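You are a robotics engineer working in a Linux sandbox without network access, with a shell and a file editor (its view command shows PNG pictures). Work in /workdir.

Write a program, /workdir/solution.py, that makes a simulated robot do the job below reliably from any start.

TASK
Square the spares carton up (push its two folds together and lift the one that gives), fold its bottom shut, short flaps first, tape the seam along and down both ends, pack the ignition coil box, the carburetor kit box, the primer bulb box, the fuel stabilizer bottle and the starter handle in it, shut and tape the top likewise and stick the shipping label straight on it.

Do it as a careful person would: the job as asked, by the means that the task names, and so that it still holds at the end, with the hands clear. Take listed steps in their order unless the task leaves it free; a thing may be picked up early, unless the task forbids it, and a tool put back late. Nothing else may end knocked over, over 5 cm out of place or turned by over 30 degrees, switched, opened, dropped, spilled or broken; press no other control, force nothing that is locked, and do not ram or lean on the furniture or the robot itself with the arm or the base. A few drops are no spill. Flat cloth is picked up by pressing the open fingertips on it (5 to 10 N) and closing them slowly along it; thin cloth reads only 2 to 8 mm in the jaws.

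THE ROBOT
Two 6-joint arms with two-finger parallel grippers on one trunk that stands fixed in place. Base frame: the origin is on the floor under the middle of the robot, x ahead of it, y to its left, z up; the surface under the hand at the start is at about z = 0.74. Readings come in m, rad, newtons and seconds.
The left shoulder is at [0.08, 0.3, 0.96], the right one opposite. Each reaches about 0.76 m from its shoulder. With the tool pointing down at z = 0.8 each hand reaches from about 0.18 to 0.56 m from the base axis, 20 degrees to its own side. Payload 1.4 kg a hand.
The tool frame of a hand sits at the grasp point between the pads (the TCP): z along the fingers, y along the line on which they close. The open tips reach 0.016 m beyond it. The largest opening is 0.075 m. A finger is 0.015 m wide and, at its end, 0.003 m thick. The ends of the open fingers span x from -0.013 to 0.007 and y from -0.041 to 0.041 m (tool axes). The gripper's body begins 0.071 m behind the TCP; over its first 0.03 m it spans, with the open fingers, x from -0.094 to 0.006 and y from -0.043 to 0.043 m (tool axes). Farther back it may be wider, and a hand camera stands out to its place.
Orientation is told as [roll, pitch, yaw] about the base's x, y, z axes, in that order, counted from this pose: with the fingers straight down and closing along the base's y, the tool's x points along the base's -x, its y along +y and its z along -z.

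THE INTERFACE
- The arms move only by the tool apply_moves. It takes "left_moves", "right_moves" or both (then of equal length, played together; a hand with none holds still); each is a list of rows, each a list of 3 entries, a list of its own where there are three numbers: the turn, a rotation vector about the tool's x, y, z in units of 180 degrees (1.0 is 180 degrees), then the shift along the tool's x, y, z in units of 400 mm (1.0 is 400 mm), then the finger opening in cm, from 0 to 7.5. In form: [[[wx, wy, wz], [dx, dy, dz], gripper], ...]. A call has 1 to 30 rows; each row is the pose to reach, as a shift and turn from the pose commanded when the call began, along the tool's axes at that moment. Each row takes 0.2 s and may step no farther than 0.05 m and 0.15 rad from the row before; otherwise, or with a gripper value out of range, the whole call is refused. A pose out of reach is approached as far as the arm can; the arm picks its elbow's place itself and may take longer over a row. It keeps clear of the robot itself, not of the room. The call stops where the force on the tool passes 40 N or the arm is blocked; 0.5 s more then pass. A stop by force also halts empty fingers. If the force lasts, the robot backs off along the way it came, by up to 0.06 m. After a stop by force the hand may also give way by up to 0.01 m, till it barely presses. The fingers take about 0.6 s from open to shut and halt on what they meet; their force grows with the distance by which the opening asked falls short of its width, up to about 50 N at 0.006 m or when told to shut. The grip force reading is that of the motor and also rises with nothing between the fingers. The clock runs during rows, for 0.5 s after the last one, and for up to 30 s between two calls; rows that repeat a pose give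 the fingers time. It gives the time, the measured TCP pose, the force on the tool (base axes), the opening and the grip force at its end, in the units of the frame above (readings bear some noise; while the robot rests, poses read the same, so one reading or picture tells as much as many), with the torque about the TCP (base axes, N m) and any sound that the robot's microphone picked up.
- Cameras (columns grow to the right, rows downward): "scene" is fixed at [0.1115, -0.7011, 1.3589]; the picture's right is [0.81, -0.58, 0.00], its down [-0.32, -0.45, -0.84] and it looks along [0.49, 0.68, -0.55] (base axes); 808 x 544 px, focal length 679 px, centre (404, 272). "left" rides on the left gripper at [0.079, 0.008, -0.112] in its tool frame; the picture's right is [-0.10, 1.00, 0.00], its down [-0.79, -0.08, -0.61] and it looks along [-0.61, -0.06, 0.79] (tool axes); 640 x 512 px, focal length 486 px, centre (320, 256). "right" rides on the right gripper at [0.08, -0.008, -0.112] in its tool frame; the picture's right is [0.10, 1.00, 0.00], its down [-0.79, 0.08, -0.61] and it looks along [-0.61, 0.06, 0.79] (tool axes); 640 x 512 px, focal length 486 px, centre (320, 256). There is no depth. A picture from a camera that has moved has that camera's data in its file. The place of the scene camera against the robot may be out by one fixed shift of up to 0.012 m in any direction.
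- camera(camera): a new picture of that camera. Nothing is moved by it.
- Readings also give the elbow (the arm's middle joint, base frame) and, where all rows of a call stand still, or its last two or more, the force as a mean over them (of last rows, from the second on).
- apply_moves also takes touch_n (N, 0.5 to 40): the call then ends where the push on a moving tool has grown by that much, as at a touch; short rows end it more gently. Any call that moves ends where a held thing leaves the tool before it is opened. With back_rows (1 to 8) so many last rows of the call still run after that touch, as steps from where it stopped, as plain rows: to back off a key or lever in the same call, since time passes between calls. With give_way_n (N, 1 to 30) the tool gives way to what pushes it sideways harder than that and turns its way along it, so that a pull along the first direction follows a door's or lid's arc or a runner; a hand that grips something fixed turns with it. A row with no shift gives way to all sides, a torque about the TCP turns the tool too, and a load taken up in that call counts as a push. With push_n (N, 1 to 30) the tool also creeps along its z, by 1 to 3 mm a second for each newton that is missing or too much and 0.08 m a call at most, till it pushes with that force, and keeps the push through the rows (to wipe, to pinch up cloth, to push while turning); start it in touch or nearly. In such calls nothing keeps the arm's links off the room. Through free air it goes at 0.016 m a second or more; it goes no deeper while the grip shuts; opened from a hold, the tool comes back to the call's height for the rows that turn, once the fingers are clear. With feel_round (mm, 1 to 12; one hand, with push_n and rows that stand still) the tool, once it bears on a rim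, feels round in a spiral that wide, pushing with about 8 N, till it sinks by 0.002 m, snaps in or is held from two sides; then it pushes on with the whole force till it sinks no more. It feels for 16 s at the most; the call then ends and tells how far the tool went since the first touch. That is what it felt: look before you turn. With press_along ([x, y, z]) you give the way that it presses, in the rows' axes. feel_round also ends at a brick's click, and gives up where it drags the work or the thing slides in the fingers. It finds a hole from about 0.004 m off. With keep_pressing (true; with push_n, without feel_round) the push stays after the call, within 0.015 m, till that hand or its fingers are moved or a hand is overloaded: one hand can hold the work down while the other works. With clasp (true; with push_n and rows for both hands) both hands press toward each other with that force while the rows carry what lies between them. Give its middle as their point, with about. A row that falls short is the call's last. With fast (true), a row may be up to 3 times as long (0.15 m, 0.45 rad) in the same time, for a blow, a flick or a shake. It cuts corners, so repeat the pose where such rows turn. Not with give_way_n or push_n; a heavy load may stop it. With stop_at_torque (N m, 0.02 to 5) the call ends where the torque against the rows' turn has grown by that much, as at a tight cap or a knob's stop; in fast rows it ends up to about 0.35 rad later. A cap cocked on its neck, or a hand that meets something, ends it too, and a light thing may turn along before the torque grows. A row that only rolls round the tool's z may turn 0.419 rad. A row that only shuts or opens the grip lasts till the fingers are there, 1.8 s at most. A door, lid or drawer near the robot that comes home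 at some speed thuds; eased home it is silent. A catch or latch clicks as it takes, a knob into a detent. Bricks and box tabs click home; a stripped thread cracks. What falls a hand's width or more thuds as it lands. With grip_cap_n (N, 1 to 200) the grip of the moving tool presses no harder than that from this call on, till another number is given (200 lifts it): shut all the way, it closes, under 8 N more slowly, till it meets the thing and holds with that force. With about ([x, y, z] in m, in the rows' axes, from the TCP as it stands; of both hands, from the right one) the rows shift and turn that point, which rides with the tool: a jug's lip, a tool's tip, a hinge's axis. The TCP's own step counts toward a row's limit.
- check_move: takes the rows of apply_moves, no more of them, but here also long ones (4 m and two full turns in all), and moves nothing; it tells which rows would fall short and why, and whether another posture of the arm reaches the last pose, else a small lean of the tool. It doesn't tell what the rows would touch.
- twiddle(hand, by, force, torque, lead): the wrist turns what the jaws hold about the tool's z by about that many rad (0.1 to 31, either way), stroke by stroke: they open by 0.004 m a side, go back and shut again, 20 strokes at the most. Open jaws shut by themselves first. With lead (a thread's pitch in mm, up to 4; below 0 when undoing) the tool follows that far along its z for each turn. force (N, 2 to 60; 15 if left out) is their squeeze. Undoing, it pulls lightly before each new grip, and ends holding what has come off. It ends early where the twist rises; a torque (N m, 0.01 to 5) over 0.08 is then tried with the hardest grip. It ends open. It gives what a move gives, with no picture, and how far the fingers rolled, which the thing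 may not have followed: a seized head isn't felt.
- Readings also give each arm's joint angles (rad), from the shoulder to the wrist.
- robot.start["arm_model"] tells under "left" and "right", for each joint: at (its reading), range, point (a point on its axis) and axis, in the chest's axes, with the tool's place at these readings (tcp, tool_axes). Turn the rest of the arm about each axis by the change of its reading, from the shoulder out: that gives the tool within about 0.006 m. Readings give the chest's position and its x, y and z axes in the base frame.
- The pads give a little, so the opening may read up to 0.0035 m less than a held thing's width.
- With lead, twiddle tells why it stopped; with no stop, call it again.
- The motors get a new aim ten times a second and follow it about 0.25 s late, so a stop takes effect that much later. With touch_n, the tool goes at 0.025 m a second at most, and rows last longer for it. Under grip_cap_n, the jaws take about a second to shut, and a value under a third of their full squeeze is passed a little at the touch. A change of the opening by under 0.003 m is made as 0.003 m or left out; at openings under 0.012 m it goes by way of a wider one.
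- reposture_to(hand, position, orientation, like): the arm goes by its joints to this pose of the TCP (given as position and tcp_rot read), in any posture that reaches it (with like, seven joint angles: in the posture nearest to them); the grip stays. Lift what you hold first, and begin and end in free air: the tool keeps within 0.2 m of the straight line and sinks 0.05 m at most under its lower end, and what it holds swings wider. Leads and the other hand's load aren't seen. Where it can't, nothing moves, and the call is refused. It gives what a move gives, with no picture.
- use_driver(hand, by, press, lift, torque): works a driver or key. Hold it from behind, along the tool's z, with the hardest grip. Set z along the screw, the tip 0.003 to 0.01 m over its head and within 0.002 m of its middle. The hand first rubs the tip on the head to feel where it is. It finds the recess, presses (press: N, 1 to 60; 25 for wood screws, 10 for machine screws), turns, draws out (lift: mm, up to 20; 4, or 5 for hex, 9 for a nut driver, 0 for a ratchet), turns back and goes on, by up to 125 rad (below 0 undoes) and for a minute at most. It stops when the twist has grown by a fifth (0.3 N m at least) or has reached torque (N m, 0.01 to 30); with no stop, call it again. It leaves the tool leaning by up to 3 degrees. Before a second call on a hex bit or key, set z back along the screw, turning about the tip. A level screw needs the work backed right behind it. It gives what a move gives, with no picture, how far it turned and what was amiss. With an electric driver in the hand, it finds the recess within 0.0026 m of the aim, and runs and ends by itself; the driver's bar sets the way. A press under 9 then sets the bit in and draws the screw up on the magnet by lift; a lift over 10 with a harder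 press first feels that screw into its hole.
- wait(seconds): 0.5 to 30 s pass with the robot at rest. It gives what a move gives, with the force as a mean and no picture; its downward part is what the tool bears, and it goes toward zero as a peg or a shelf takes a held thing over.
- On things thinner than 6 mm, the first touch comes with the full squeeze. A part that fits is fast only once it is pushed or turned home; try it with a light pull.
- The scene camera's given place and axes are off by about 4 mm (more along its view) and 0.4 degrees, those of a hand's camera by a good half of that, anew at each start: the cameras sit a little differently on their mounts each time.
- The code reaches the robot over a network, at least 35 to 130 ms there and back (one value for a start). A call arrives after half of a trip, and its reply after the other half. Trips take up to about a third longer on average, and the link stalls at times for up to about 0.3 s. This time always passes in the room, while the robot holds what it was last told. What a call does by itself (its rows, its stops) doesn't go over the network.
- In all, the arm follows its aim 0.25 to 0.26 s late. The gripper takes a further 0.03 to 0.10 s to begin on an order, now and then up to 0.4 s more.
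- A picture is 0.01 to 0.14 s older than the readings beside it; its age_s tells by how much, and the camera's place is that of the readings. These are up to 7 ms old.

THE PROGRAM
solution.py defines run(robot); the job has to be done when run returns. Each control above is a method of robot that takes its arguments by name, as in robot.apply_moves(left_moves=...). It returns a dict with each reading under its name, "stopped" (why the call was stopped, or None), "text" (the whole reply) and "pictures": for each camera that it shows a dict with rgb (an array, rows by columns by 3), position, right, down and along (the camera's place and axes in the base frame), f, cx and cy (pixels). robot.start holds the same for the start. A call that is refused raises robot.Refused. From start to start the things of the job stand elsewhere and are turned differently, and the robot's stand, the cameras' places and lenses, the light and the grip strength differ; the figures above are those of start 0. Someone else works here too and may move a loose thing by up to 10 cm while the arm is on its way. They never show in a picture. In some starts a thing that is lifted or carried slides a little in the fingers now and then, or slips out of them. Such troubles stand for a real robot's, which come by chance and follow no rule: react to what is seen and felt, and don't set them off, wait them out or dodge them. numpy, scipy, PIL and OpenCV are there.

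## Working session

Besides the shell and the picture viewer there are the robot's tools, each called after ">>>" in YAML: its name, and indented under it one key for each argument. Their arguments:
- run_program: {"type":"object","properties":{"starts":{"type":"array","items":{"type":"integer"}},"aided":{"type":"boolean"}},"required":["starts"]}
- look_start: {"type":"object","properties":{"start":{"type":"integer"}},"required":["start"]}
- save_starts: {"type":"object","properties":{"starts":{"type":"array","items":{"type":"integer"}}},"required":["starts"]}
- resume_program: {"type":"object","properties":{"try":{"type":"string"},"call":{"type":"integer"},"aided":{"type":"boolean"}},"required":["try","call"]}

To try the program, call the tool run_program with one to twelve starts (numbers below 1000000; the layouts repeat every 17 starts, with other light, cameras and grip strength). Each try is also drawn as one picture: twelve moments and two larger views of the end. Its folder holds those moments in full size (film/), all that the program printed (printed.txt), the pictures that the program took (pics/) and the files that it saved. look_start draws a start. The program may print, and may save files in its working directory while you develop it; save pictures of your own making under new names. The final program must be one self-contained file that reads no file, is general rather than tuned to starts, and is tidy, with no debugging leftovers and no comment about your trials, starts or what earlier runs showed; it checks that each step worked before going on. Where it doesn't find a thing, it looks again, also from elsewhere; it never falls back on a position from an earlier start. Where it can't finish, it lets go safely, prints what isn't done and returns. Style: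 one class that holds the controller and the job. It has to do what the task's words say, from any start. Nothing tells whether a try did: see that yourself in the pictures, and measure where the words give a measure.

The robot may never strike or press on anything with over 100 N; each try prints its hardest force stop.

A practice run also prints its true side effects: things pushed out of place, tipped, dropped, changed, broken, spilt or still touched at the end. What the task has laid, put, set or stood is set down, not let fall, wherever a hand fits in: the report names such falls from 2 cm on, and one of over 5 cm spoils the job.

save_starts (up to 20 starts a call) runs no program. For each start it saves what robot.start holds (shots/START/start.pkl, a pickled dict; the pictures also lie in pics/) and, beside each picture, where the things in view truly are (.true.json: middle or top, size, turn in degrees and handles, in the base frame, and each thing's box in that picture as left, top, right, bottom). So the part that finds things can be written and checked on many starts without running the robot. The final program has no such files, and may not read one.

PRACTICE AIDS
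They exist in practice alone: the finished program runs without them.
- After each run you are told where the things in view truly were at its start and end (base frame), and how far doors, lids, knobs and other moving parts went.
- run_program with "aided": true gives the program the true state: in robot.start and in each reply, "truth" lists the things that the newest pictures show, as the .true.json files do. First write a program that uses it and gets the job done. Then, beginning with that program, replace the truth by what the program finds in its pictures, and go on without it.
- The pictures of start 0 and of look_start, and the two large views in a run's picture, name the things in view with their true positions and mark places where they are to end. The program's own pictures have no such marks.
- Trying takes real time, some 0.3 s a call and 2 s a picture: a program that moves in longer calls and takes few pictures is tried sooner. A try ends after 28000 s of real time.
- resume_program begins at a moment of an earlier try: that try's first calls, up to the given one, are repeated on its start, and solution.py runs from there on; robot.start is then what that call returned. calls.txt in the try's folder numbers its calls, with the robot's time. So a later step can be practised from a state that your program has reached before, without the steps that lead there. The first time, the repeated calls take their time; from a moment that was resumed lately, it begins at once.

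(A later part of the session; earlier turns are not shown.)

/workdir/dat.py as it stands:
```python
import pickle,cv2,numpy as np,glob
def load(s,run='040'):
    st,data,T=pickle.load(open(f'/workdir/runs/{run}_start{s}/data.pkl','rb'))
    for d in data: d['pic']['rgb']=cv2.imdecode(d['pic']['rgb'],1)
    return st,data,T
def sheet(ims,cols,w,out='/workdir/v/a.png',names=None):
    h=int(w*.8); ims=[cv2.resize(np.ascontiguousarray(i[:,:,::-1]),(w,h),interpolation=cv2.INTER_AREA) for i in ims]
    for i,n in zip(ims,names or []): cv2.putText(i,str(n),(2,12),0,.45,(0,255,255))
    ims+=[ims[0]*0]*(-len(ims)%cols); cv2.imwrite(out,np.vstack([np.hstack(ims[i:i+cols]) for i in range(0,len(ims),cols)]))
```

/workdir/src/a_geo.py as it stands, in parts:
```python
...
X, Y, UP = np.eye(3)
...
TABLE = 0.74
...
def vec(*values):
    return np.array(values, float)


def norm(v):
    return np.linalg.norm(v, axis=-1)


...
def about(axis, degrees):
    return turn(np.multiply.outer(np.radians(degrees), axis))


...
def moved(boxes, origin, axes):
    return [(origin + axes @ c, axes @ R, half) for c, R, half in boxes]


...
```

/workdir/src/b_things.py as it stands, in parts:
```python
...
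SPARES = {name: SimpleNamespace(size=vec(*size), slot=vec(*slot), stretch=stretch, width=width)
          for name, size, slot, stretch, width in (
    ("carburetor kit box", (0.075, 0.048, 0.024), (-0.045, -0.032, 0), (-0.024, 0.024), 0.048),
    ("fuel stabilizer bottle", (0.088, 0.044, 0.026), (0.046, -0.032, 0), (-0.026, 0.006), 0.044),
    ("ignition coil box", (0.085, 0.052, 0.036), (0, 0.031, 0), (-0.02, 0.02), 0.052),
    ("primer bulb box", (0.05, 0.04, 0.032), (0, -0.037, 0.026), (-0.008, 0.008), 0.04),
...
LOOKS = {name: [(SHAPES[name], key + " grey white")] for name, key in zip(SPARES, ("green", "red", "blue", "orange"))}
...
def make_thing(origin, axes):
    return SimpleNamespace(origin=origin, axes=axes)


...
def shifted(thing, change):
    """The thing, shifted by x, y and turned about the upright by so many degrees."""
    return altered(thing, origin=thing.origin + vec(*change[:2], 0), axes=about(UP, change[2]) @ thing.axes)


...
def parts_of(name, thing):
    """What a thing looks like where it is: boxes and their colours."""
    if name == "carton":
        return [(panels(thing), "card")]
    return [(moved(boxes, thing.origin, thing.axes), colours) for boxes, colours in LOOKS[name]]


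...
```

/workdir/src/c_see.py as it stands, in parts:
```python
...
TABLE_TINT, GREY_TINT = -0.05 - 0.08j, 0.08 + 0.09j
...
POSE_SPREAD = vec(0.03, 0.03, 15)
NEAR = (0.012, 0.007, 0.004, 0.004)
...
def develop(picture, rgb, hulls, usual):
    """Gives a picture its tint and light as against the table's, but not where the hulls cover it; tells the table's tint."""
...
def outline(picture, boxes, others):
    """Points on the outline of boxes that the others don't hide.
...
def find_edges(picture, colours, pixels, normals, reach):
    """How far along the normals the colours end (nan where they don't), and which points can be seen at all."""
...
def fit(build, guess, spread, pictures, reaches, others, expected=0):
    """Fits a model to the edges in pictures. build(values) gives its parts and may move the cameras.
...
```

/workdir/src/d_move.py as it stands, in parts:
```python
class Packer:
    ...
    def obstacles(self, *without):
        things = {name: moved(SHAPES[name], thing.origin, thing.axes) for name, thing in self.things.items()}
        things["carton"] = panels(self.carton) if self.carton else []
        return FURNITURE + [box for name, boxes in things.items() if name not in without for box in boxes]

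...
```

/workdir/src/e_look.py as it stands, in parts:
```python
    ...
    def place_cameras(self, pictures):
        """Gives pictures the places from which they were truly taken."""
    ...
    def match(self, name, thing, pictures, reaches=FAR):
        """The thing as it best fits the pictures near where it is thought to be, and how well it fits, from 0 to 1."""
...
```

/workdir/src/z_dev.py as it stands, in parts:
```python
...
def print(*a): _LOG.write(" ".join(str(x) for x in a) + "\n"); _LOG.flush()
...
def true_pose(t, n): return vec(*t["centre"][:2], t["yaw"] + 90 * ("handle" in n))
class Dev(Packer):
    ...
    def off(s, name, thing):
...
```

>>> run_program:
  starts: [0,3,5,9,13,15]
  aided: true

```text
start 0: the program ran to its end; ended at 181 s after 77 calls; force stops 0; side effects: none; picture: runs/070_start0/film.png
truly, at the start (base frame, m): spares carton middle [0.35, 0.035, 0.742], turned 2.0 degrees; ignition coil box middle [0.581, 0.357, 0.758], turned 4.0 degrees; spares carton inside top [0.352, -0.007, 0.818], turned 2.0 degrees; carburetor kit box middle [0.346, 0.229, 0.752], turned 122.0 degrees; primer bulb box middle [0.476, 0.297, 0.756], turned -134.0 degrees; fuel stabilizer bottle middle [0.307, 0.458, 0.753], turned 176.0 degrees; starter handle middle [0.248, 0.343, 0.75], turned -90.0 degrees; shipping label middle [0.534, -0.339, 0.815], turned -63.0 degrees; spares carton left wall middle [0.32, 0.034, 0.748], turned to 2.0 degrees (shut 90.0, open 0.0); spares carton left bottom flap middle [0.323, -0.048, 0.748], turned to 0.0 degrees (shut 90.0, open 0.0); spares carton front bottom flap middle [0.353, -0.051, 0.742], turned to 0.0 degrees (shut 90.0, open 0.0); spares carton left top flap middle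 [0.317, 0.117, 0.748], turned to 0.0 degrees (shut 90.0, open 0.0); spares carton front top flap middle [0.347, 0.122, 0.742], turned to 0.0 degrees (shut 90.0, open 0.0); spares carton back wall middle [0.5, 0.041, 0.751], turned to 178.0 degrees (shut 90.0, open 0.0); spares carton back bottom flap middle [0.503, -0.045, 0.751], turned to 0.0 degrees (shut 90.0, open 0.0); spares carton back top flap middle [0.497, 0.127, 0.751], turned to 0.0 degrees (shut 90.0, open 0.0)
truly, at the end (base frame, m): spares carton middle [0.35, 0.035, 0.742], turned 2.0 degrees; ignition coil box middle [0.581, 0.357, 0.758], turned 4.0 degrees; spares carton inside top [0.352, -0.007, 0.818], turned 2.0 degrees; carburetor kit box middle [0.346, 0.229, 0.752], turned 122.0 degrees; primer bulb box middle [0.476, 0.297, 0.756], turned -134.0 degrees; fuel stabilizer bottle middle [0.307, 0.458, 0.753], turned 176.0 degrees; starter handle middle [0.248, 0.343, 0.75], turned -90.0 degrees; shipping label middle [0.534, -0.339, 0.815], turned -63.0 degrees; red tape gun middle [0.359, -0.298, 0.769], turned 86.0 degrees; label feeder middle [0.557, -0.328, 0.777], turned -63.0 degrees; spares carton left top flap middle [0.317, 0.117, 0.748], turned to 0.0 degrees (shut 90.0, open 0.0)
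truly, parts that move: spares carton left wall turns from 90 (shut) to 0 (open) degrees: 2 at the start, 2 to 2 on the way, 2 at the end; spares carton left bottom flap turns from 90 (shut) to 0 (open) degrees: 0 at the start, 0 to 0 on the way, 0 at the end; spares carton front bottom flap turns from 90 (shut) to 0 (open) degrees: 0 at the start, 0 to 0 on the way, 0 at the end; spares carton left top flap turns from 90 (shut) to 0 (open) degrees: 0 at the start, 0 to 0 on the way, 0 at the end; spares carton front top flap turns from 90 (shut) to 0 (open) degrees: 0 at the start, 0 to 0 on the way, 0 at the end; spares carton back wall turns from 90 (shut) to 0 (open) degrees: 178 at the start, 178 to 178 on the way, 178 at the end; spares carton back bottom flap turns from 90 (shut) to 0 (open) degrees: 0 at the start, 0 to 0 on the way, 0 at the end; spares carton back top flap turns from 90 (shut) to 0 (open) degrees: 0 at the start, 0 to 0 on the way, 0 at the end

start 3: the program ran to its end; ended at 178 s after 78 calls; force stops 0; side effects: none; picture: runs/070_start3/film.png
truly, at the start (base frame, m): spares carton middle [0.357, 0.124, 0.742], turned -76.0 degrees; ignition coil box middle [0.568, 0.298, 0.758], turned -24.0 degrees; spares carton inside top [0.316, 0.114, 0.818], turned -76.0 degrees; carburetor kit box middle [0.275, 0.443, 0.752], turned 23.0 degrees; primer bulb box middle [0.443, 0.494, 0.756], turned -74.0 degrees; fuel stabilizer bottle middle [0.397, 0.355, 0.753], turned -61.0 degrees; starter handle middle [0.289, 0.322, 0.75], turned -93.0 degrees; shipping label middle [0.549, -0.338, 0.815], turned -63.0 degrees; spares carton back bottom flap middle [0.308, -0.042, 0.751], turned to 0.0 degrees (shut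 90.0, open 0.0); spares carton right bottom flap middle [0.319, -0.071, 0.744], turned to -0.0 degrees (shut 90.0, open 0.0); spares carton front bottom flap middle [0.273, 0.103, 0.742], turned to 0.0 degrees (shut 90.0, open 0.0); spares carton back wall middle [0.392, -0.022, 0.751], turned to 178.0 degrees (shut 90.0, open 0.0); spares carton left bottom flap middle [0.27, 0.134, 0.748], turned to 0.0 degrees (shut 90.0, open 0.0); spares carton right wall middle [0.399, -0.052, 0.744], turned to 2.0 degrees (shut 90.0, open 0.0); spares carton left wall middle [0.35, 0.153, 0.748], turned to 2.0 degrees (shut 90.0, open 0.0); spares carton back top flap middle [0.476, -0.002, 0.751], turned to 0.0 degrees (shut 90.0, open 0.0)
truly, at the end (base frame, m): ignition coil box middle [0.568, 0.298, 0.758], turned -24.0 degrees; spares carton inside top [0.316, 0.114, 0.818], turned -76.0 degrees; primer bulb box middle [0.443, 0.494, 0.756], turned -74.0 degrees; fuel stabilizer bottle middle [0.397, 0.355, 0.753], turned -61.0 degrees; shipping label middle [0.549, -0.338, 0.815], turned -63.0 degrees; red tape gun middle [0.403, -0.347, 0.769], turned 92.0 degrees; label feeder middle [0.572, -0.326, 0.777], turned -63.0 degrees; spares carton left wall middle [0.35, 0.153, 0.748], turned to 2.0 degrees (shut 90.0, open 0.0); spares carton left bottom flap middle [0.27, 0.134, 0.748], turned to 0.0 degrees (shut 90.0, open 0.0); spares carton left top flap middle [0.43, 0.172, 0.748], turned to 0.0 degrees (shut 90.0, open 0.0)
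truly, parts that move: spares carton back bottom flap turns from 90 (shut) to 0 (open) degrees: 0 at the start, 0 to 0 on the way, 0 at the end; spares carton right bottom flap turns from 90 (shut) to 0 (open) degrees: -0 at the start, -0 to -0 on the way, -0 at the end; spares carton front bottom flap turns from 90 (shut) to 0 (open) degrees: 0 at the start, 0 to 0 on the way, 0 at the end; spares carton back wall turns from 90 (shut) to 0 (open) degrees: 178 at the start, 178 to 178 on the way, 178 at the end; spares carton left bottom flap turns from 90 (shut) to 0 (open) degrees: 0 at the start, 0 to 0 on the way, 0 at the end; spares carton right wall turns from 90 (shut) to 0 (open) degrees: 2 at the start, 2 to 2 on the way, 2 at the end; spares carton left wall turns from 90 (shut) to 0 (open) degrees: 2 at the start, 2 to 2 on the way, 2 at the end; spares carton back top flap turns from 90 (shut) to 0 (open) degrees: 0 at the start, 0 to 0 on the way, 0 at the end

start 5: the program ran to its end; ended at 145 s after 72 calls; force stops 0; side effects: none; picture: runs/070_start5/film.png
truly, at the start (base frame, m): spares carton middle [0.417, 0.001, 0.742], turned -97.0 degrees; ignition coil box middle [0.59, 0.006, 0.758], turned 93.0 degrees; spares carton inside top [0.375, 0.007, 0.818], turned -97.0 degrees; carburetor kit box middle [0.467, 0.41, 0.752], turned 36.0 degrees; primer bulb box middle [0.552, 0.189, 0.756], turned -59.0 degrees; fuel stabilizer bottle middle [0.445, 0.216, 0.753], turned -170.0 degrees; starter handle middle [0.311, 0.275, 0.75], turned 52.0 degrees; shipping label middle [0.534, -0.302, 0.815], turned -93.0 degrees; red tape gun middle [0.347, -0.401, 0.769], turned 79.0 degrees; spares carton left bottom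 flap middle [0.339, 0.042, 0.748], turned to 0.0 degrees (shut 90.0, open 0.0); label feeder middle [0.56, -0.303, 0.777], turned -93.0 degrees; spares carton left wall middle [0.421, 0.031, 0.748], turned to 2.0 degrees (shut 90.0, open 0.0); spares carton front bottom flap middle [0.332, 0.013, 0.742], turned to 0.0 degrees (shut 90.0, open 0.0); spares carton right wall middle [0.394, -0.177, 0.744], turned to 2.0 degrees (shut 90.0, open 0.0); spares carton left top flap middle [0.503, 0.021, 0.748], turned to 0.0 degrees (shut 90.0, open 0.0); spares carton right top flap middle [0.476, -0.188, 0.744], turned to -0.0 degrees (shut 90.0, open 0.0)
truly, at the end (base frame, m): spares carton middle [0.417, 0.001, 0.742], turned -97.0 degrees; ignition coil box middle [0.59, 0.006, 0.758], turned 93.0 degrees; spares carton inside top [0.375, 0.007, 0.818], turned -97.0 degrees; carburetor kit box middle [0.467, 0.41, 0.752], turned 36.0 degrees; primer bulb box middle [0.552, 0.189, 0.756], turned -59.0 degrees; fuel stabilizer bottle middle [0.445, 0.216, 0.753], turned -170.0 degrees; starter handle middle [0.311, 0.275, 0.75], turned 52.0 degrees; shipping label middle [0.534, -0.302, 0.815], turned -93.0 degrees; red tape gun middle [0.347, -0.401, 0.769], turned 79.0 degrees; spares carton right bottom flap middle [0.312, -0.166, 0.744], turned to -0.0 degrees (shut 90.0, open 0.0); label feeder middle [0.56, -0.303, 0.777], turned -93.0 degrees; spares carton back bottom flap middle [0.312, -0.136, 0.751], turned to 0.0 degrees (shut 90.0, open 0.0); spares carton back wall middle [0.398, -0.147, 0.751], turned to 178.0 degrees (shut 90.0, open 0.0)
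truly, parts that move: spares carton left bottom flap turns from 90 (shut) to 0 (open) degrees: 0 at the start, 0 to 0 on the way, 0 at the end; spares carton left wall turns from 90 (shut) to 0 (open) degrees: 2 at the start, 2 to 2 on the way, 2 at the end; spares carton front bottom flap turns from 90 (shut) to 0 (open) degrees: 0 at the start, 0 to 0 on the way, 0 at the end; spares carton right wall turns from 90 (shut) to 0 (open) degrees: 2 at the start, 2 to 2 on the way, 2 at the end; spares carton left top flap turns from 90 (shut) to 0 (open) degrees: 0 at the start, 0 to 0 on the way, 0 at the end; spares carton right top flap turns from 90 (shut) to 0 (open) degrees: -0 at the start, -0 to -0 on the way, -0 at the end; spares carton right bottom flap turns from 90 (shut) to 0 (open) degrees: -0 at the start, -0 to -0 on the way, -0 at the end; spares carton back wall turns from 90 (shut) to 0 (open) degrees: 178 at the start, 178 to 178 on the way, 178 at the end

start 9: the program ran to its end; ended at 145 s after 70 calls; force stops 0; side effects: none; picture: runs/070_start9/film.png
truly, at the start (base frame, m): spares carton middle [0.494, 0.106, 0.742], turned -120.0 degrees; ignition coil box middle [0.692, 0.196, 0.758], turned -58.0 degrees; spares carton inside top [0.457, 0.127, 0.818], turned -120.0 degrees; carburetor kit box middle [0.557, 0.508, 0.752], turned 56.0 degrees; primer bulb box middle [0.731, 0.374, 0.756], turned -136.0 degrees; fuel stabilizer bottle middle [0.702, 0.518, 0.753], turned 102.0 degrees; starter handle middle [0.552, 0.4, 0.75], turned -60.0 degrees; shipping label middle [0.657, -0.282, 0.815], turned -77.0 degrees; spares carton back bottom flap middle [0.344, 0.019, 0.751], turned to 0.0 degrees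 (shut 90.0, open 0.0); spares carton right bottom flap middle [0.332, -0.009, 0.744], turned to -0.0 degrees (shut 90.0, open 0.0); spares carton back wall middle [0.418, -0.024, 0.751], turned to 178.0 degrees (shut 90.0, open 0.0); spares carton front bottom flap middle [0.419, 0.149, 0.742], turned to 0.0 degrees (shut 90.0, open 0.0); spares carton back top flap middle [0.493, -0.067, 0.751], turned to 0.0 degrees (shut 90.0, open 0.0); spares carton left bottom flap middle [0.437, 0.173, 0.748], turned to 0.0 degrees (shut 90.0, open 0.0); spares carton left wall middle [0.509, 0.132, 0.748], turned to 2.0 degrees (shut 90.0, open 0.0); spares carton front top flap middle [0.568, 0.062, 0.742], turned to 0.0 degrees (shut 90.0, open 0.0)
truly, at the end (base frame, m): spares carton middle [0.494, 0.106, 0.742], turned -120.0 degrees; ignition coil box middle [0.692, 0.196, 0.758], turned -58.0 degrees; spares carton inside top [0.457, 0.127, 0.818], turned -120.0 degrees; carburetor kit box middle [0.557, 0.508, 0.752], turned 56.0 degrees; primer bulb box middle [0.731, 0.374, 0.756], turned -136.0 degrees; fuel stabilizer bottle middle [0.702, 0.518, 0.753], turned 102.0 degrees; starter handle middle [0.552, 0.4, 0.75], turned -60.0 degrees; shipping label middle [0.657, -0.282, 0.815], turned -77.0 degrees; red tape gun middle [0.496, -0.374, 0.769], turned 93.0 degrees; spares carton left bottom flap middle [0.437, 0.173, 0.748], turned to 0.0 degrees (shut 90.0, open 0.0); spares carton front bottom flap middle [0.419, 0.149, 0.742], turned to 0.0 degrees (shut 90.0, open 0.0)
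truly, parts that move: spares carton back bottom flap turns from 90 (shut) to 0 (open) degrees: 0 at the start, 0 to 0 on the way, 0 at the end; spares carton right bottom flap turns from 90 (shut) to 0 (open) degrees: -0 at the start, -0 to -0 on the way, -0 at the end; spares carton back wall turns from 90 (shut) to 0 (open) degrees: 178 at the start, 178 to 178 on the way, 178 at the end; spares carton front bottom flap turns from 90 (shut) to 0 (open) degrees: 0 at the start, 0 to 0 on the way, 0 at the end; spares carton back top flap turns from 90 (shut) to 0 (open) degrees: 0 at the start, 0 to 0 on the way, 0 at the end; spares carton left bottom flap turns from 90 (shut) to 0 (open) degrees: 0 at the start, 0 to 0 on the way, 0 at the end; spares carton left wall turns from 90 (shut) to 0 (open) degrees: 2 at the start, 2 to 2 on the way, 2 at the end; spares carton front top flap turns from 90 (shut) to 0 (open) degrees: 0 at the start, 0 to 0 on the way, 0 at the end

start 13: the program ran to its end; ended at 171 s after 77 calls; force stops 0; side effects: none; picture: runs/070_start13/film.png
truly, at the start (base frame, m): ignition coil box middle [0.455, 0.232, 0.758], turned -61.0 degrees; spares carton inside top [0.242, 0.103, 0.818], turned -81.0 degrees; carburetor kit box middle [0.508, 0.401, 0.752], turned -146.0 degrees; primer bulb box middle [0.656, 0.314, 0.756], turned 81.0 degrees; fuel stabilizer bottle middle [0.545, -0.01, 0.753], turned -105.0 degrees; starter handle middle [0.375, 0.38, 0.75], turned -85.0 degrees; shipping label middle [0.466, -0.296, 0.815], turned -100.0 degrees; red tape gun middle [0.287, -0.431, 0.769], turned 88.0 degrees; label feeder middle [0.491, -0.3, 0.777], turned -100.0 degrees; spares carton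 right bottom flap middle [0.232, -0.081, 0.744], turned to -0.0 degrees (shut 90.0, open 0.0); spares carton right wall middle [0.313, -0.067, 0.744], turned to 2.0 degrees (shut 90.0, open 0.0); spares carton back bottom flap middle [0.223, -0.052, 0.751], turned to 0.0 degrees (shut 90.0, open 0.0); spares carton back wall middle [0.308, -0.038, 0.751], turned to 178.0 degrees (shut 90.0, open 0.0); spares carton right top flap middle [0.395, -0.054, 0.744], turned to -0.0 degrees (shut 90.0, open 0.0); spares carton back top flap middle [0.394, -0.023, 0.751], turned to 0.0 degrees (shut 90.0, open 0.0)
truly, at the end (base frame, m): spares carton middle [0.284, 0.11, 0.742], turned -81.0 degrees; ignition coil box middle [0.455, 0.232, 0.758], turned -61.0 degrees; spares carton inside top [0.242, 0.103, 0.818], turned -81.0 degrees; carburetor kit box middle [0.508, 0.401, 0.752], turned -146.0 degrees; primer bulb box middle [0.656, 0.314, 0.756], turned 81.0 degrees; fuel stabilizer bottle middle [0.545, -0.01, 0.753], turned -105.0 degrees; starter handle middle [0.375, 0.38, 0.75], turned -85.0 degrees; shipping label middle [0.466, -0.296, 0.815], turned -100.0 degrees; red tape gun middle [0.287, -0.431, 0.769], turned 88.0 degrees; label feeder middle [0.491, -0.3, 0.777], turned -100.0 degrees; spares carton left wall middle [0.279, 0.14, 0.748], turned to 2.0 degrees (shut 90.0, open 0.0); spares carton left top flap middle [0.36, 0.154, 0.748], turned to 0.0 degrees (shut 90.0, open 0.0); spares carton left bottom flap middle [0.198, 0.127, 0.748], turned to 0.0 degrees (shut 90.0, open 0.0)
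truly, parts that move: spares carton right bottom flap turns from 90 (shut) to 0 (open) degrees: -0 at the start, -0 to -0 on the way, -0 at the end; spares carton right wall turns from 90 (shut) to 0 (open) degrees: 2 at the start, 2 to 2 on the way, 2 at the end; spares carton back bottom flap turns from 90 (shut) to 0 (open) degrees: 0 at the start, 0 to 0 on the way, 0 at the end; spares carton back wall turns from 90 (shut) to 0 (open) degrees: 178 at the start, 178 to 178 on the way, 178 at the end; spares carton right top flap turns from 90 (shut) to 0 (open) degrees: -0 at the start, -0 to -0 on the way, -0 at the end; spares carton back top flap turns from 90 (shut) to 0 (open) degrees: 0 at the start, 0 to 0 on the way, 0 at the end; spares carton left wall turns from 90 (shut) to 0 (open) degrees: 2 at the start, 2 to 2 on the way, 2 at the end; spares carton left top flap turns from 90 (shut) to 0 (open) degrees: 0 at the start, 0 to 0 on the way, 0 at the end

start 15: the program ran to its end; ended at 118 s after 63 calls; force stops 0; side effects: none; picture: runs/070_start15/film.png
truly, at the start (base frame, m): spares carton middle [0.301, -0.247, 0.742], turned -125.0 degrees; ignition coil box middle [0.477, -0.168, 0.758], turned 41.0 degrees; spares carton inside top [0.266, -0.223, 0.818], turned -125.0 degrees; carburetor kit box middle [0.6, -0.028, 0.752], turned 48.0 degrees; primer bulb box middle [0.513, 0.047, 0.756], turned 43.0 degrees; fuel stabilizer bottle middle [0.357, 0.067, 0.753], turned -119.0 degrees; starter handle middle [0.368, -0.039, 0.75], turned 42.0 degrees; shipping label middle [0.053, -0.526, 0.815], turned -157.0 degrees; spares carton back top flap middle [0.287, -0.419, 0.751], turned to 0.0 degrees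 (shut 90.0, open 0.0); spares carton back wall middle [0.216, -0.37, 0.751], turned to 178.0 degrees (shut 90.0, open 0.0); spares carton front top flap middle [0.372, -0.296, 0.742], turned to 0.0 degrees (shut 90.0, open 0.0); spares carton back bottom flap middle [0.145, -0.321, 0.751], turned to 0.0 degrees (shut 90.0, open 0.0); spares carton left top flap middle [0.386, -0.269, 0.748], turned to 0.0 degrees (shut 90.0, open 0.0); spares carton left wall middle [0.318, -0.222, 0.748], turned to 2.0 degrees (shut 90.0, open 0.0); leaflet middle [0.486, -0.49, 0.873], turned -137.0 degrees; spares carton front bottom flap middle [0.23, -0.198, 0.742], turned to 0.0 degrees (shut 90.0, open 0.0)
truly, at the end (base frame, m): spares carton middle [0.301, -0.247, 0.742], turned -125.0 degrees; ignition coil box middle [0.477, -0.168, 0.758], turned 41.0 degrees; spares carton inside top [0.266, -0.223, 0.818], turned -125.0 degrees; carburetor kit box middle [0.6, -0.028, 0.752], turned 48.0 degrees; primer bulb box middle [0.513, 0.047, 0.756], turned 43.0 degrees; fuel stabilizer bottle middle [0.357, 0.067, 0.753], turned -119.0 degrees; starter handle middle [0.368, -0.039, 0.75], turned 42.0 degrees; shipping label middle [0.053, -0.526, 0.815], turned -157.0 degrees; spares carton back top flap middle [0.287, -0.419, 0.751], turned to 0.0 degrees (shut 90.0, open 0.0); spares carton back wall middle [0.216, -0.37, 0.751], turned to 178.0 degrees (shut 90.0, open 0.0); leaflet middle [0.486, -0.49, 0.873], turned -137.0 degrees; spares carton back bottom flap middle [0.145, -0.321, 0.751], turned to 0.0 degrees (shut 90.0, open 0.0); label feeder middle [0.063, -0.55, 0.777], turned -157.0 degrees; spares carton front top flap middle [0.372, -0.296, 0.742], turned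 to 0.0 degrees (shut 90.0, open 0.0); spares carton left top flap middle [0.386, -0.269, 0.748], turned to 0.0 degrees (shut 90.0, open 0.0); spares carton left wall middle [0.318, -0.222, 0.748], turned to 2.0 degrees (shut 90.0, open 0.0)
truly, parts that move: spares carton back top flap turns from 90 (shut) to 0 (open) degrees: 0 at the start, 0 to 0 on the way, 0 at the end; spares carton back wall turns from 90 (shut) to 0 (open) degrees: 178 at the start, 178 to 178 on the way, 178 at the end; spares carton front top flap turns from 90 (shut) to 0 (open) degrees: 0 at the start, 0 to 0 on the way, 0 at the end; spares carton back bottom flap turns from 90 (shut) to 0 (open) degrees: 0 at the start, 0 to 0 on the way, 0 at the end; spares carton left top flap turns from 90 (shut) to 0 (open) degrees: 0 at the start, 0 to 0 on the way, 0 at the end; spares carton left wall turns from 90 (shut) to 0 (open) degrees: 2 at the start, 2 to 2 on the way, 2 at the end; spares carton front bottom flap turns from 90 (shut) to 0 (open) degrees: 0 at the start, 0 to 0 on the way, 0 at the end; spares carton right wall turns from 90 (shut) to 0 (open) degrees: 2 at the start, 2 to 2 on the way, 2 at the end
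```

```bash
cd /workdir; cat > la.sh <<'E'
#!/bin/bash
# ./la.sh [include-regex] [width] [run] : logs of all starts of the last run
r=${3:-$(ls -d runs/* | sort | tail -1 | cut -c6-8)}
for d in $(ls -d runs/${r}_* | sort -t t -k3 -n); do echo "--- $d"; grep -E "${1:-.}" $d/log.txt | sed 's/array//g;s/np.float64//g;s/  */ /g' | cut -c1-${2:-130}; done
E
chmod +x la.sh; ./la.sh 'find|cal|no view|Error|mem|MARK|STOP|END cart' 110
```

```text
--- runs/070_start0
 calibrated 19 0.85
 calibrated 19 0.85
 find tape gu #44 -2 3 mm 0.3 deg 0.67 497 | 24 -172 mm -179.6 deg 0.35 301
 find label f #44 -2 6 mm -0.6 deg 0.49 431 | -47 -16 mm -179.6 deg 0.36 458
 find leaflet #44 at 0.756 0.063 -85 0.53 574 | at 0.750 0.129 -85 0.46 534
 find starter #44 -5 2 mm 1.1 deg 0.55 137 | -4 9 mm -140.5 deg 0.33 137
 find primer #44 -9 7 mm -0.2 deg 0.56 194 | -9 7 mm 1.5 deg 0.54 194
 find ignitio #44 -11 6 mm 0.4 deg 0.73 128 | -11 6 mm 1.0 deg 0.73 128
 find fuel st #44 -6 4 mm -1.1 deg 0.57 203 | -6 4 mm 0.3 deg 0.56 206
 find carbure #44 -7 4 mm -0.1 deg 0.79 225 | -7 4 mm -0.0 deg 0.79 225
 calibrated 32 0.7
MARK survey call 77 t 180.7 cpu 26
END carton -7 -1 -0 mm 0.3 deg sk 2/2
mem 196
--- runs/070_start3
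 STOP 43 ["right hand out of reach, approached as far as the arm can: row 11 (row 11: the arm can't take that 
 calibrated 19 0.95
 calibrated 19 0.95
 find tape gu #46 -10 -7 mm -0.0 deg 0.74 539 | -10 -7 mm -0.0 deg 0.73 539
 find label f #46 -10 -6 mm -1.5 deg 0.46 449 | -56 -28 mm 179.5 deg 0.38 429
 find leaflet #46 at 0.753 0.037 -94 0.49 473 | at 0.753 0.037 -94 0.49 472
 find starter #46 -2 -1 mm -1.1 deg 0.56 174 | -1 1 mm -140.7 deg 0.37 175
 find primer #46 -2 -5 mm -3.0 deg 0.62 96 | -1 -4 mm 2.5 deg 0.60 96
 find ignitio #46 -6 -5 mm 0.0 deg 0.79 203 | -6 -5 mm 0.0 deg 0.78 203
 find fuel st #46 -3 -5 mm -1.0 deg 0.82 290 | -3 -5 mm -0.4 deg 0.82 291
 find carbure #46 -1 -3 mm -0.9 deg 0.81 124 | -1 -3 mm -0.6 deg 0.78 124
 calibrated 32 0.74
MARK survey call 78 t 178.0 cpu 24
END carton -6 -5 -0 mm -0.4 deg sk 2/2
mem 198
--- runs/070_start5
 calibrated 19 0.89
 calibrated 19 0.89
 find tape gu #43 -12 -4 mm 0.9 deg 0.63 460 | -12 -4 mm 0.9 deg 0.63 460
 find label f #43 -13 -4 mm -0.0 deg 0.46 641 | -65 -1 mm -180.0 deg 0.42 653
 find leaflet #43 at 0.726 -0.041 -90 0.51 619 | at 0.726 -0.041 -90 0.51 619
 find starter #43 -10 -2 mm 1.5 deg 0.44 162 | -15 21 mm 80.3 deg 0.31 155
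 find primer #43 -13 -5 mm -0.0 deg 0.66 173 | -13 -5 mm -0.0 deg 0.65 173
 find ignitio #43 -13 -5 mm -0.4 deg 0.62 283 | -13 -5 mm 0.6 deg 0.62 283
 find fuel st #43 -11 -4 mm 0.7 deg 0.76 399 | -11 -4 mm -1.4 deg 0.75 398
 find carbure #43 -10 -3 mm -0.2 deg 0.78 158 | -10 -3 mm -0.3 deg 0.78 158
 calibrated 32 0.67
MARK survey call 72 t 145.4 cpu 21
END carton -13 -3 -0 mm 0.2 deg sk 2/2
mem 197
--- runs/070_start9
 calibrated 19 0.92
 calibrated 19 0.93
 find tape gu #44 -4 1 mm 0.7 deg 0.59 382 | -4 1 mm 0.7 deg 0.59 382
 find label f #44 -5 0 mm -1.4 deg 0.37 460 | -5 0 mm -0.6 deg 0.37 460
 find leaflet #44 at 0.876 0.051 -89 0.62 416 | at 0.877 -0.030 -89 0.47 389
 find starter #44 -3 7 mm -0.1 deg 0.43 100 | 86 -644 mm -53.6 deg 0.25 159
 find primer #44 -3 5 mm 1.8 deg 0.54 90 | -2 5 mm -12.1 deg 0.49 90
 find ignitio #44 -5 4 mm -0.8 deg 0.83 251 | -5 4 mm -0.7 deg 0.83 251
 find fuel st #44 -1 4 mm -2.6 deg 0.80 162 | -2 4 mm 2.6 deg 0.75 161
 find carbure #44 0 3 mm -3.5 deg 0.75 99 | 0 4 mm 1.4 deg 0.72 101
 find label f #70 -5 0 mm -0.7 deg 0.37 460 | -56 -11 mm 179.5 deg 0.29 428
Traceback (most recent call last):
RuntimeError: not found: label feeder
MARK survey call 70 t 145.0 cpu 21
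END carton -3 5 -0 mm -0.2 deg sk 2/2
mem 196
--- runs/070_start13
 calibrated 19 0.8
 calibrated 19 0.95
 find tape gu #47 -2 -2 mm 0.9 deg 0.63 423 | -2 -2 mm 0.9 deg 0.62 423
 find label f #47 -3 1 mm 1.3 deg 0.42 559 | -3 -1 mm -1.1 deg 0.38 559
 find leaflet #47 at 0.761 -0.031 -87 0.53 461 | at 0.761 -0.030 -87 0.53 462
 find starter #47 -5 4 mm -1.2 deg 0.47 136 | -3 -14 mm 139.4 deg 0.40 136
 find primer #47 -9 1 mm -0.8 deg 0.65 118 | -7 -2 mm 75.1 deg 0.46 119
 find ignitio #47 -4 1 mm -1.1 deg 0.89 260 | -4 1 mm -1.1 deg 0.88 260
 find fuel st #47 -6 2 mm 2.8 deg 0.65 269 | -6 3 mm -1.0 deg 0.64 271
 find carbure #47 -4 1 mm 0.1 deg 0.68 139 | -4 2 mm 2.4 deg 0.68 139
 calibrated 32 0.72
MARK survey call 77 t 171.4 cpu 23
END carton -4 1 -0 mm -0.3 deg sk 2/2
mem 201
--- runs/070_start15
 no view right [ 0.2441 -0.3216 0.7461]
 no view right [ 0.2441 -0.3216 0.7461]
 no view right [ 0.2441 -0.3216 0.7461]
 calibrated 16 0.85
 calibrated 16 0.92
 find tape gu #37 at 0.244 -0.194 44 0.11 573 | at 0.338 -0.507 -35 0.10 509
 find label f #37 291 -19 mm -77.9 deg 0.20 538 | 404 97 mm 21.1 deg 0.18 627
 find leaflet #37 -2 -2 mm 0.3 deg 0.56 581 | -3 -3 mm 0.3 deg 0.56 582
 find starter #37 -5 -5 mm 2.9 deg 0.43 169 | -5 24 mm 81.3 deg 0.34 160
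 find primer #37 -3 -1 mm 1.2 deg 0.75 125 | -3 -1 mm 0.1 deg 0.74 125
 find ignitio #37 -3 1 mm 0.2 deg 0.83 195 | -3 1 mm 0.1 deg 0.83 195
 find fuel st #37 -3 -1 mm -0.8 deg 0.85 237 | -3 -1 mm -1.9 deg 0.83 236
 find carbure #37 -5 -1 mm -1.9 deg 0.75 106 | -5 -1 mm -1.9 deg 0.75 106
 find tape gu #63 -5 5 mm 0.2 deg 0.67 239 | -94 -149 mm 179.6 deg 0.33 212
 find label f #63 70 927 mm 166.9 deg 0.01 123 | 62 927 mm 67.0 deg 0.00 59
Traceback (most recent call last):
RuntimeError: not found: label feeder
MARK survey call 63 t 118.4 cpu 18
END carton -3 2 -0 mm 0.1 deg sk 2/2
mem 192
```

```bash
cd /workdir; grep STOP runs/070_start3/log.txt; cat > p5.py <<'E'
"""offline harness on pics.pkl / states.pkl"""
import glob,sys,time,os,pickle
os.chdir('/workdir')
from dat import sheet
exec(''.join(open(f).read() for f in sorted(glob.glob('/workdir/src/[a-z]_*.py'))))
class Rob:
    rows=0
def records(run):
    f=open(f'/workdir/runs/{run}/pics.pkl','rb'); yield pickle.load(f)
    try:
        while True: yield pickle.load(f)
    except EOFError: pass
def setup(run,call=10**6,lo=0,hi=None,rgb=False):
    it=records(run); r=Rob(); r.start=next(it); os.makedirs('tmp/p',exist_ok=True); os.chdir('tmp/p'); P=Dev(r,state=(run,call)); os.chdir('/workdir'); pics=[]
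    P.save=lambda:0; P.tints={k:[TABLE_TINT] for k in P.tints}
    for d in it:
        if not lo<=d['n']<=(hi or call): continue
        p=SimpleNamespace(**d); im=cv2.imdecode(p.png,1); t=P.tints[p.source]; P.place_cameras([p])
        t.append(develop(p,im,p.cover,np.median(np.real(t))+1j*np.median(np.imag(t)))); pics.append(p)
        if rgb: p.rgb=im
        del p.png
    return P,pics
def draw(P,p,name,thing,size=None,mag=1):
    im=cv2.resize(p.rgb,None,fx=mag,fy=mag,interpolation=cv2.INTER_CUBIC); U=[]
    for b,c in parts_of(name,thing):
        w,pl,px,nm=outline(p,b,P.obstacles(name,'unknown'))
        if not len(w): continue
        sc=p.focal/max(norm(b[0][0]-p.eye),.15); off,vis=find_edges(p,c,px,nm,max(3,round(.006*sc))); U+=list(px[vis])
        for u,o,v in zip(px,off,vis):
            if v: cv2.circle(im,tuple((u*mag*16-8).astype(int)),24,(0,255,0) if abs(o)<max(2,.003*sc) else (255,0,255),-1,cv2.LINE_AA,4)
    if len(U)<8: return None
    if size is None: return im
    c=(np.min(U,0)+np.max(U,0))/2*mag; s=int(max(np.ptp(U,axis=0).max()*1.3,size)*mag)
    return cv2.getRectSubPix(im,(int(s*1.25),s),tuple(c))
E
cat > p6.py <<'E'
from p5 import *
name=sys.argv[1]; ims=[]
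for run in sys.argv[2:]:
    P,pics=setup(run,rgb=True); t=P.T[name]; th=make_thing(vec(*t['centre'][:2],TABLE),about(UP,true_pose(t,name)[2])); th,sh=P.match(name,th,pics); print(run,P.off(name,th),sh,th.seen)
    L=[draw(P,p,name,th,30,2) for p in pics]; ims+=sorted([i for i in L if i is not None],key=lambda i:-len(i))[:4]
sheet(ims,4,420)
E
python3 p6.py "label feeder" 070_start0 070_start9 070_start13
```

```text
  STOP 43 ["right hand out of reach, approached as far as the arm can: row 11 (row 11: the arm can't take that pose from this posture; short by 0.026 m and 0.122 rad)"]Traceback (most recent call last):
  File "/workdir/p6.py", line 4, in <module>
    P,pics=setup(run,rgb=True); t=P.T[name]; th=make_thing(vec(*t['centre'][:2],TABLE),about(UP,true_pose(t,name)[2])); th,sh=P.match(name,th,pics); print(run,P.off(name,th),sh,th.seen)
           ~~~~~^^^^^^^^^^^^^^
  File "/workdir/p5.py", line 14, in setup
    it=records(run); r=Rob(); r.start=next(it); os.makedirs('tmp/p',exist_ok=True); os.chdir('tmp/p'); P=Dev(r,state=(run,call)); os.chdir('/workdir'); pics=[]
                                                                                                         ~~~^^^^^^^^^^^^^^^^^^^^
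  File "<string>", line 1687, in __init__
  File "<string>", line 1669, in __init__
AttributeError: 'Rob' object has no attribute 'Refused'
```

```bash
cd /workdir; sed -i 's/^    rows=0/    rows=0; Refused=Exception/' p5.py; python3 p6.py "label feeder" 070_start0 070_start9 070_start13
```

```text
070_start0 -7 -0 mm 0.5 deg 0.4868913857677903 801
070_start9 -5 0 mm -0.7 deg 0.37336244541484714 458
070_start13 -7 1 mm -0.2 deg 0.5677339901477833 812
```

View /workdir/v/a.png

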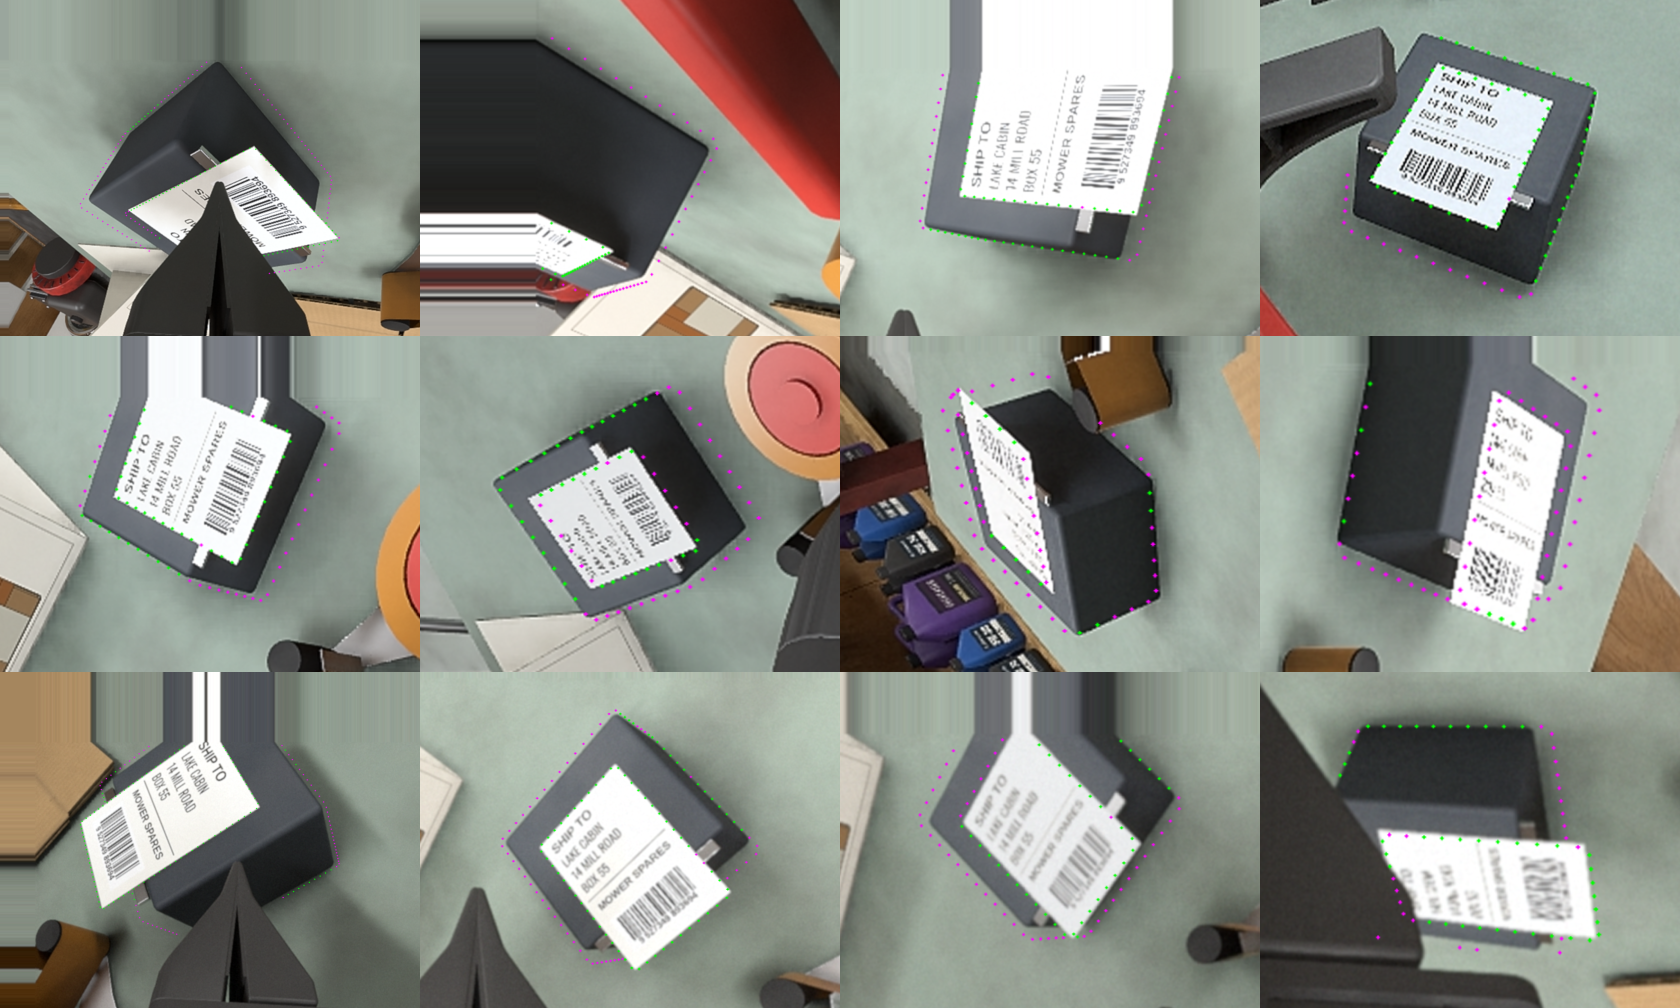

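```bash
cd /workdir; cat > p7.py <<'E'
from p5 import *
B=lambda c,h:(vec(*c),np.eye(3),vec(*h))
def feeder(v):
    lab=B((v[4],-.026+v[5],.075+v[8]),(.038+v[6],.057+v[7],.0002))
    return [([B((0,0,.0375+v[2]),(.06+v[0],.059+v[1],.0375+v[2])),lab],"dark grey white"),([lab],"white")]
def handle(v):
    return [([B((.012+v[0],0,.01+v[8]),(.009+v[1],.038+v[2],.008+v[3])),B((-.01+v[4],0,.01+v[8]),(.011+v[5],.0105+v[6],.007+v[7]))],"dark")]
def bottle(v):
    return [([B((-.01+v[0],0,.013),(.033+v[1],.021+v[2],.012+v[3])),B((.034+v[4],0,.013),(.01+v[5],.01+v[6],.009+v[7]))],"red grey white"),([B((-.01+v[8],0,.025),(.022+v[9],.015+v[10],.001))],"white")]
def box(n):
    s=SPARES[n].size/2
    return lambda v:[([B((0,0,s[2]+v[2]),s+v[:3])],LOOKS[n][0][1])]
M={'label feeder':feeder,'starter handle':handle,'fuel stabilizer bottle':bottle,**{n:box(n) for n in SPARES if 'box' in n}}
R={n:[] for n in M}
for run in sys.argv[1:]:
    P,pics=setup(run)
    for name,f in M.items():
        t=P.T[name]; th=make_thing(vec(*t['centre'][:2],TABLE),about(UP,true_pose(t,name)[2])); th,sh=P.match(name,th,pics)
        def build(v):
            n=shifted(th,v[:3]); return [(moved(b,n.origin,n.axes),c) for b,c in f(v[3:])]
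        sp=np.r_[POSE_SPREAD*(.1 if 'box' not in name and 'feeder' not in name else 1),np.full(11,.006)]
        v,s2,seen=fit(build,0*sp,sp,pics,NEAR+NEAR[1:],P.obstacles(name,'unknown')); R[name].append(np.r_[100*sh,100*s2,v[:2]*1e3,v[3:]*1e3])
for n,r in R.items(): print(n); print(np.round(r,1))
E
python3 p7.py 070_start0 070_start3 070_start5 070_start13;  python3 p6.py "starter handle" 070_start0 070_start5 070_start13
```

```text
label feeder
[[48.7 79.2  3.   2.5 -2.5 -6.  -2.2  0.   0.4 -3.1 -0.  -0.5 -1.6  0.   0. ]
 [50.1 80.6  5.6  1.6 -1.9 -6.3 -2.5  0.   0.1 -1.4  0.7 -1.2 -4.5  0.   0. ]
 [51.2 77.4  4.1 -1.1 -2.4 -6.7 -1.6  0.   0.2 -3.1 -0.1 -1.  -1.5  0.   0. ]
 [56.8 81.6  3.9 -1.3 -3.  -6.3 -0.9  0.  -0.4 -3.9 -0.1 -0.2 -0.   0.   0. ]]
starter handle
[[67.4 80.   0.3 -0.6  0.  -0.1 -1.2 -3.4  1.2 -1.2  0.  -2.1  0.8  0.   0. ]
 [45.1 81.2  0.1 -3.2  0.  -0.8 -3.  -3.8  1.5 -1.5 -0.8 -1.5  4.2  0.   0. ]
 [46.3 74.9 -0.6 -0.7 -0.2 -0.8 -2.3 -3.4  0.6 -0.6 -2.6 -2.7  4.   0.   0. ]
 [43.8 68.4  0.2 -2.2  1.1 -1.3 -1.9 -3.2 -1.  -4.5 -3.1 -2.5  3.   0.   0. ]]
fuel stabilizer bottle
[[57.2 67.5  0.7  0.6 -0.4  0.3  1.8 -2.9 -1.4 -1.4  0.1 -0.8 -0.7  2.7 -0.9]
 [78.1 83.3  0.6 -0.1  0.1  0.1  0.2 -0.8 -0.2 -0.2 -1.4 -1.8  1.7  1.7 -1.4]
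 [75.  81.6  0.  -0.5  0.4  0.6  0.3 -0.8 -0.6 -0.6 -2.  -0.1  0.4  2.6 -1.1]
 [79.  90.  -0.3 -0.2  0.8  1.2 -0.2 -1.8  0.3  0.3 -2.1 -1.7  0.2  3.  -2.1]]
carburetor kit box
[[86.  86.8 -0.1 -0.1 -0.6 -0.3 -0.2  0.   0.   0.   0.   0.   0.   0.   0. ]
 [77.  80.6  0.5  0.2 -0.9 -0.1 -0.   0.   0.   0.   0.   0.   0.   0.   0. ]
 [78.5 82.5  0.3 -0.3 -0.4 -0.2 -1.3  0.   0.   0.   0.   0.   0.   0.   0. ]
 [79.2 81.6  0.7 -0.1  0.  -1.1 -0.1  0.   0.   0.   0.   0.   0.   0.   0. ]]
ignition coil box
[[85.1 83.9 -1.1 -0.5 -1.4 -0.5  0.   0.   0.   0.   0.   0.   0.   0.   0. ]
 [85.  84.6  0.2 -0.3 -0.4 -0.2 -0.5  0.   0.   0.   0.   0.   0.   0.   0. ]
 [60.1 61.6  1.  -0.6  0.9  1.4 -2.1  0.   0.   0.   0.   0.   0.   0.   0. ]
 [86.6 86.  -0.1  0.  -0.2 -0.1  0.2  0.   0.   0.   0.   0.   0.   0.   0. ]]
primer bulb box
[[63.6 65.1 -0.3 -0.8 -1.6 -1.2  0.4  0.   0.   0.   0.   0.   0.   0.   0. ]
 [58.3 70.7  1.3  0.1 -0.9 -1.1 -2.1  0.   0.   0.   0.   0.   0.   0.   0. ]
 [69.8 70.2  0.   0.8 -1.2 -1.1 -0.8  0.   0.   0.   0.   0.   0.   0.   0. ]
 [71.8 72.8 -0.8  0.3 -1.4 -1.8  0.   0.   0.   0.   0.   0.   0.   0.   0. ]]
070_start0 -6 -2 mm 2.2 deg 0.6735751295336787 193
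070_start5 -12 -2 mm 2.7 deg 0.46296296296296297 216
070_start13 -4 2 mm -0.2 deg 0.4381443298969072 194
```

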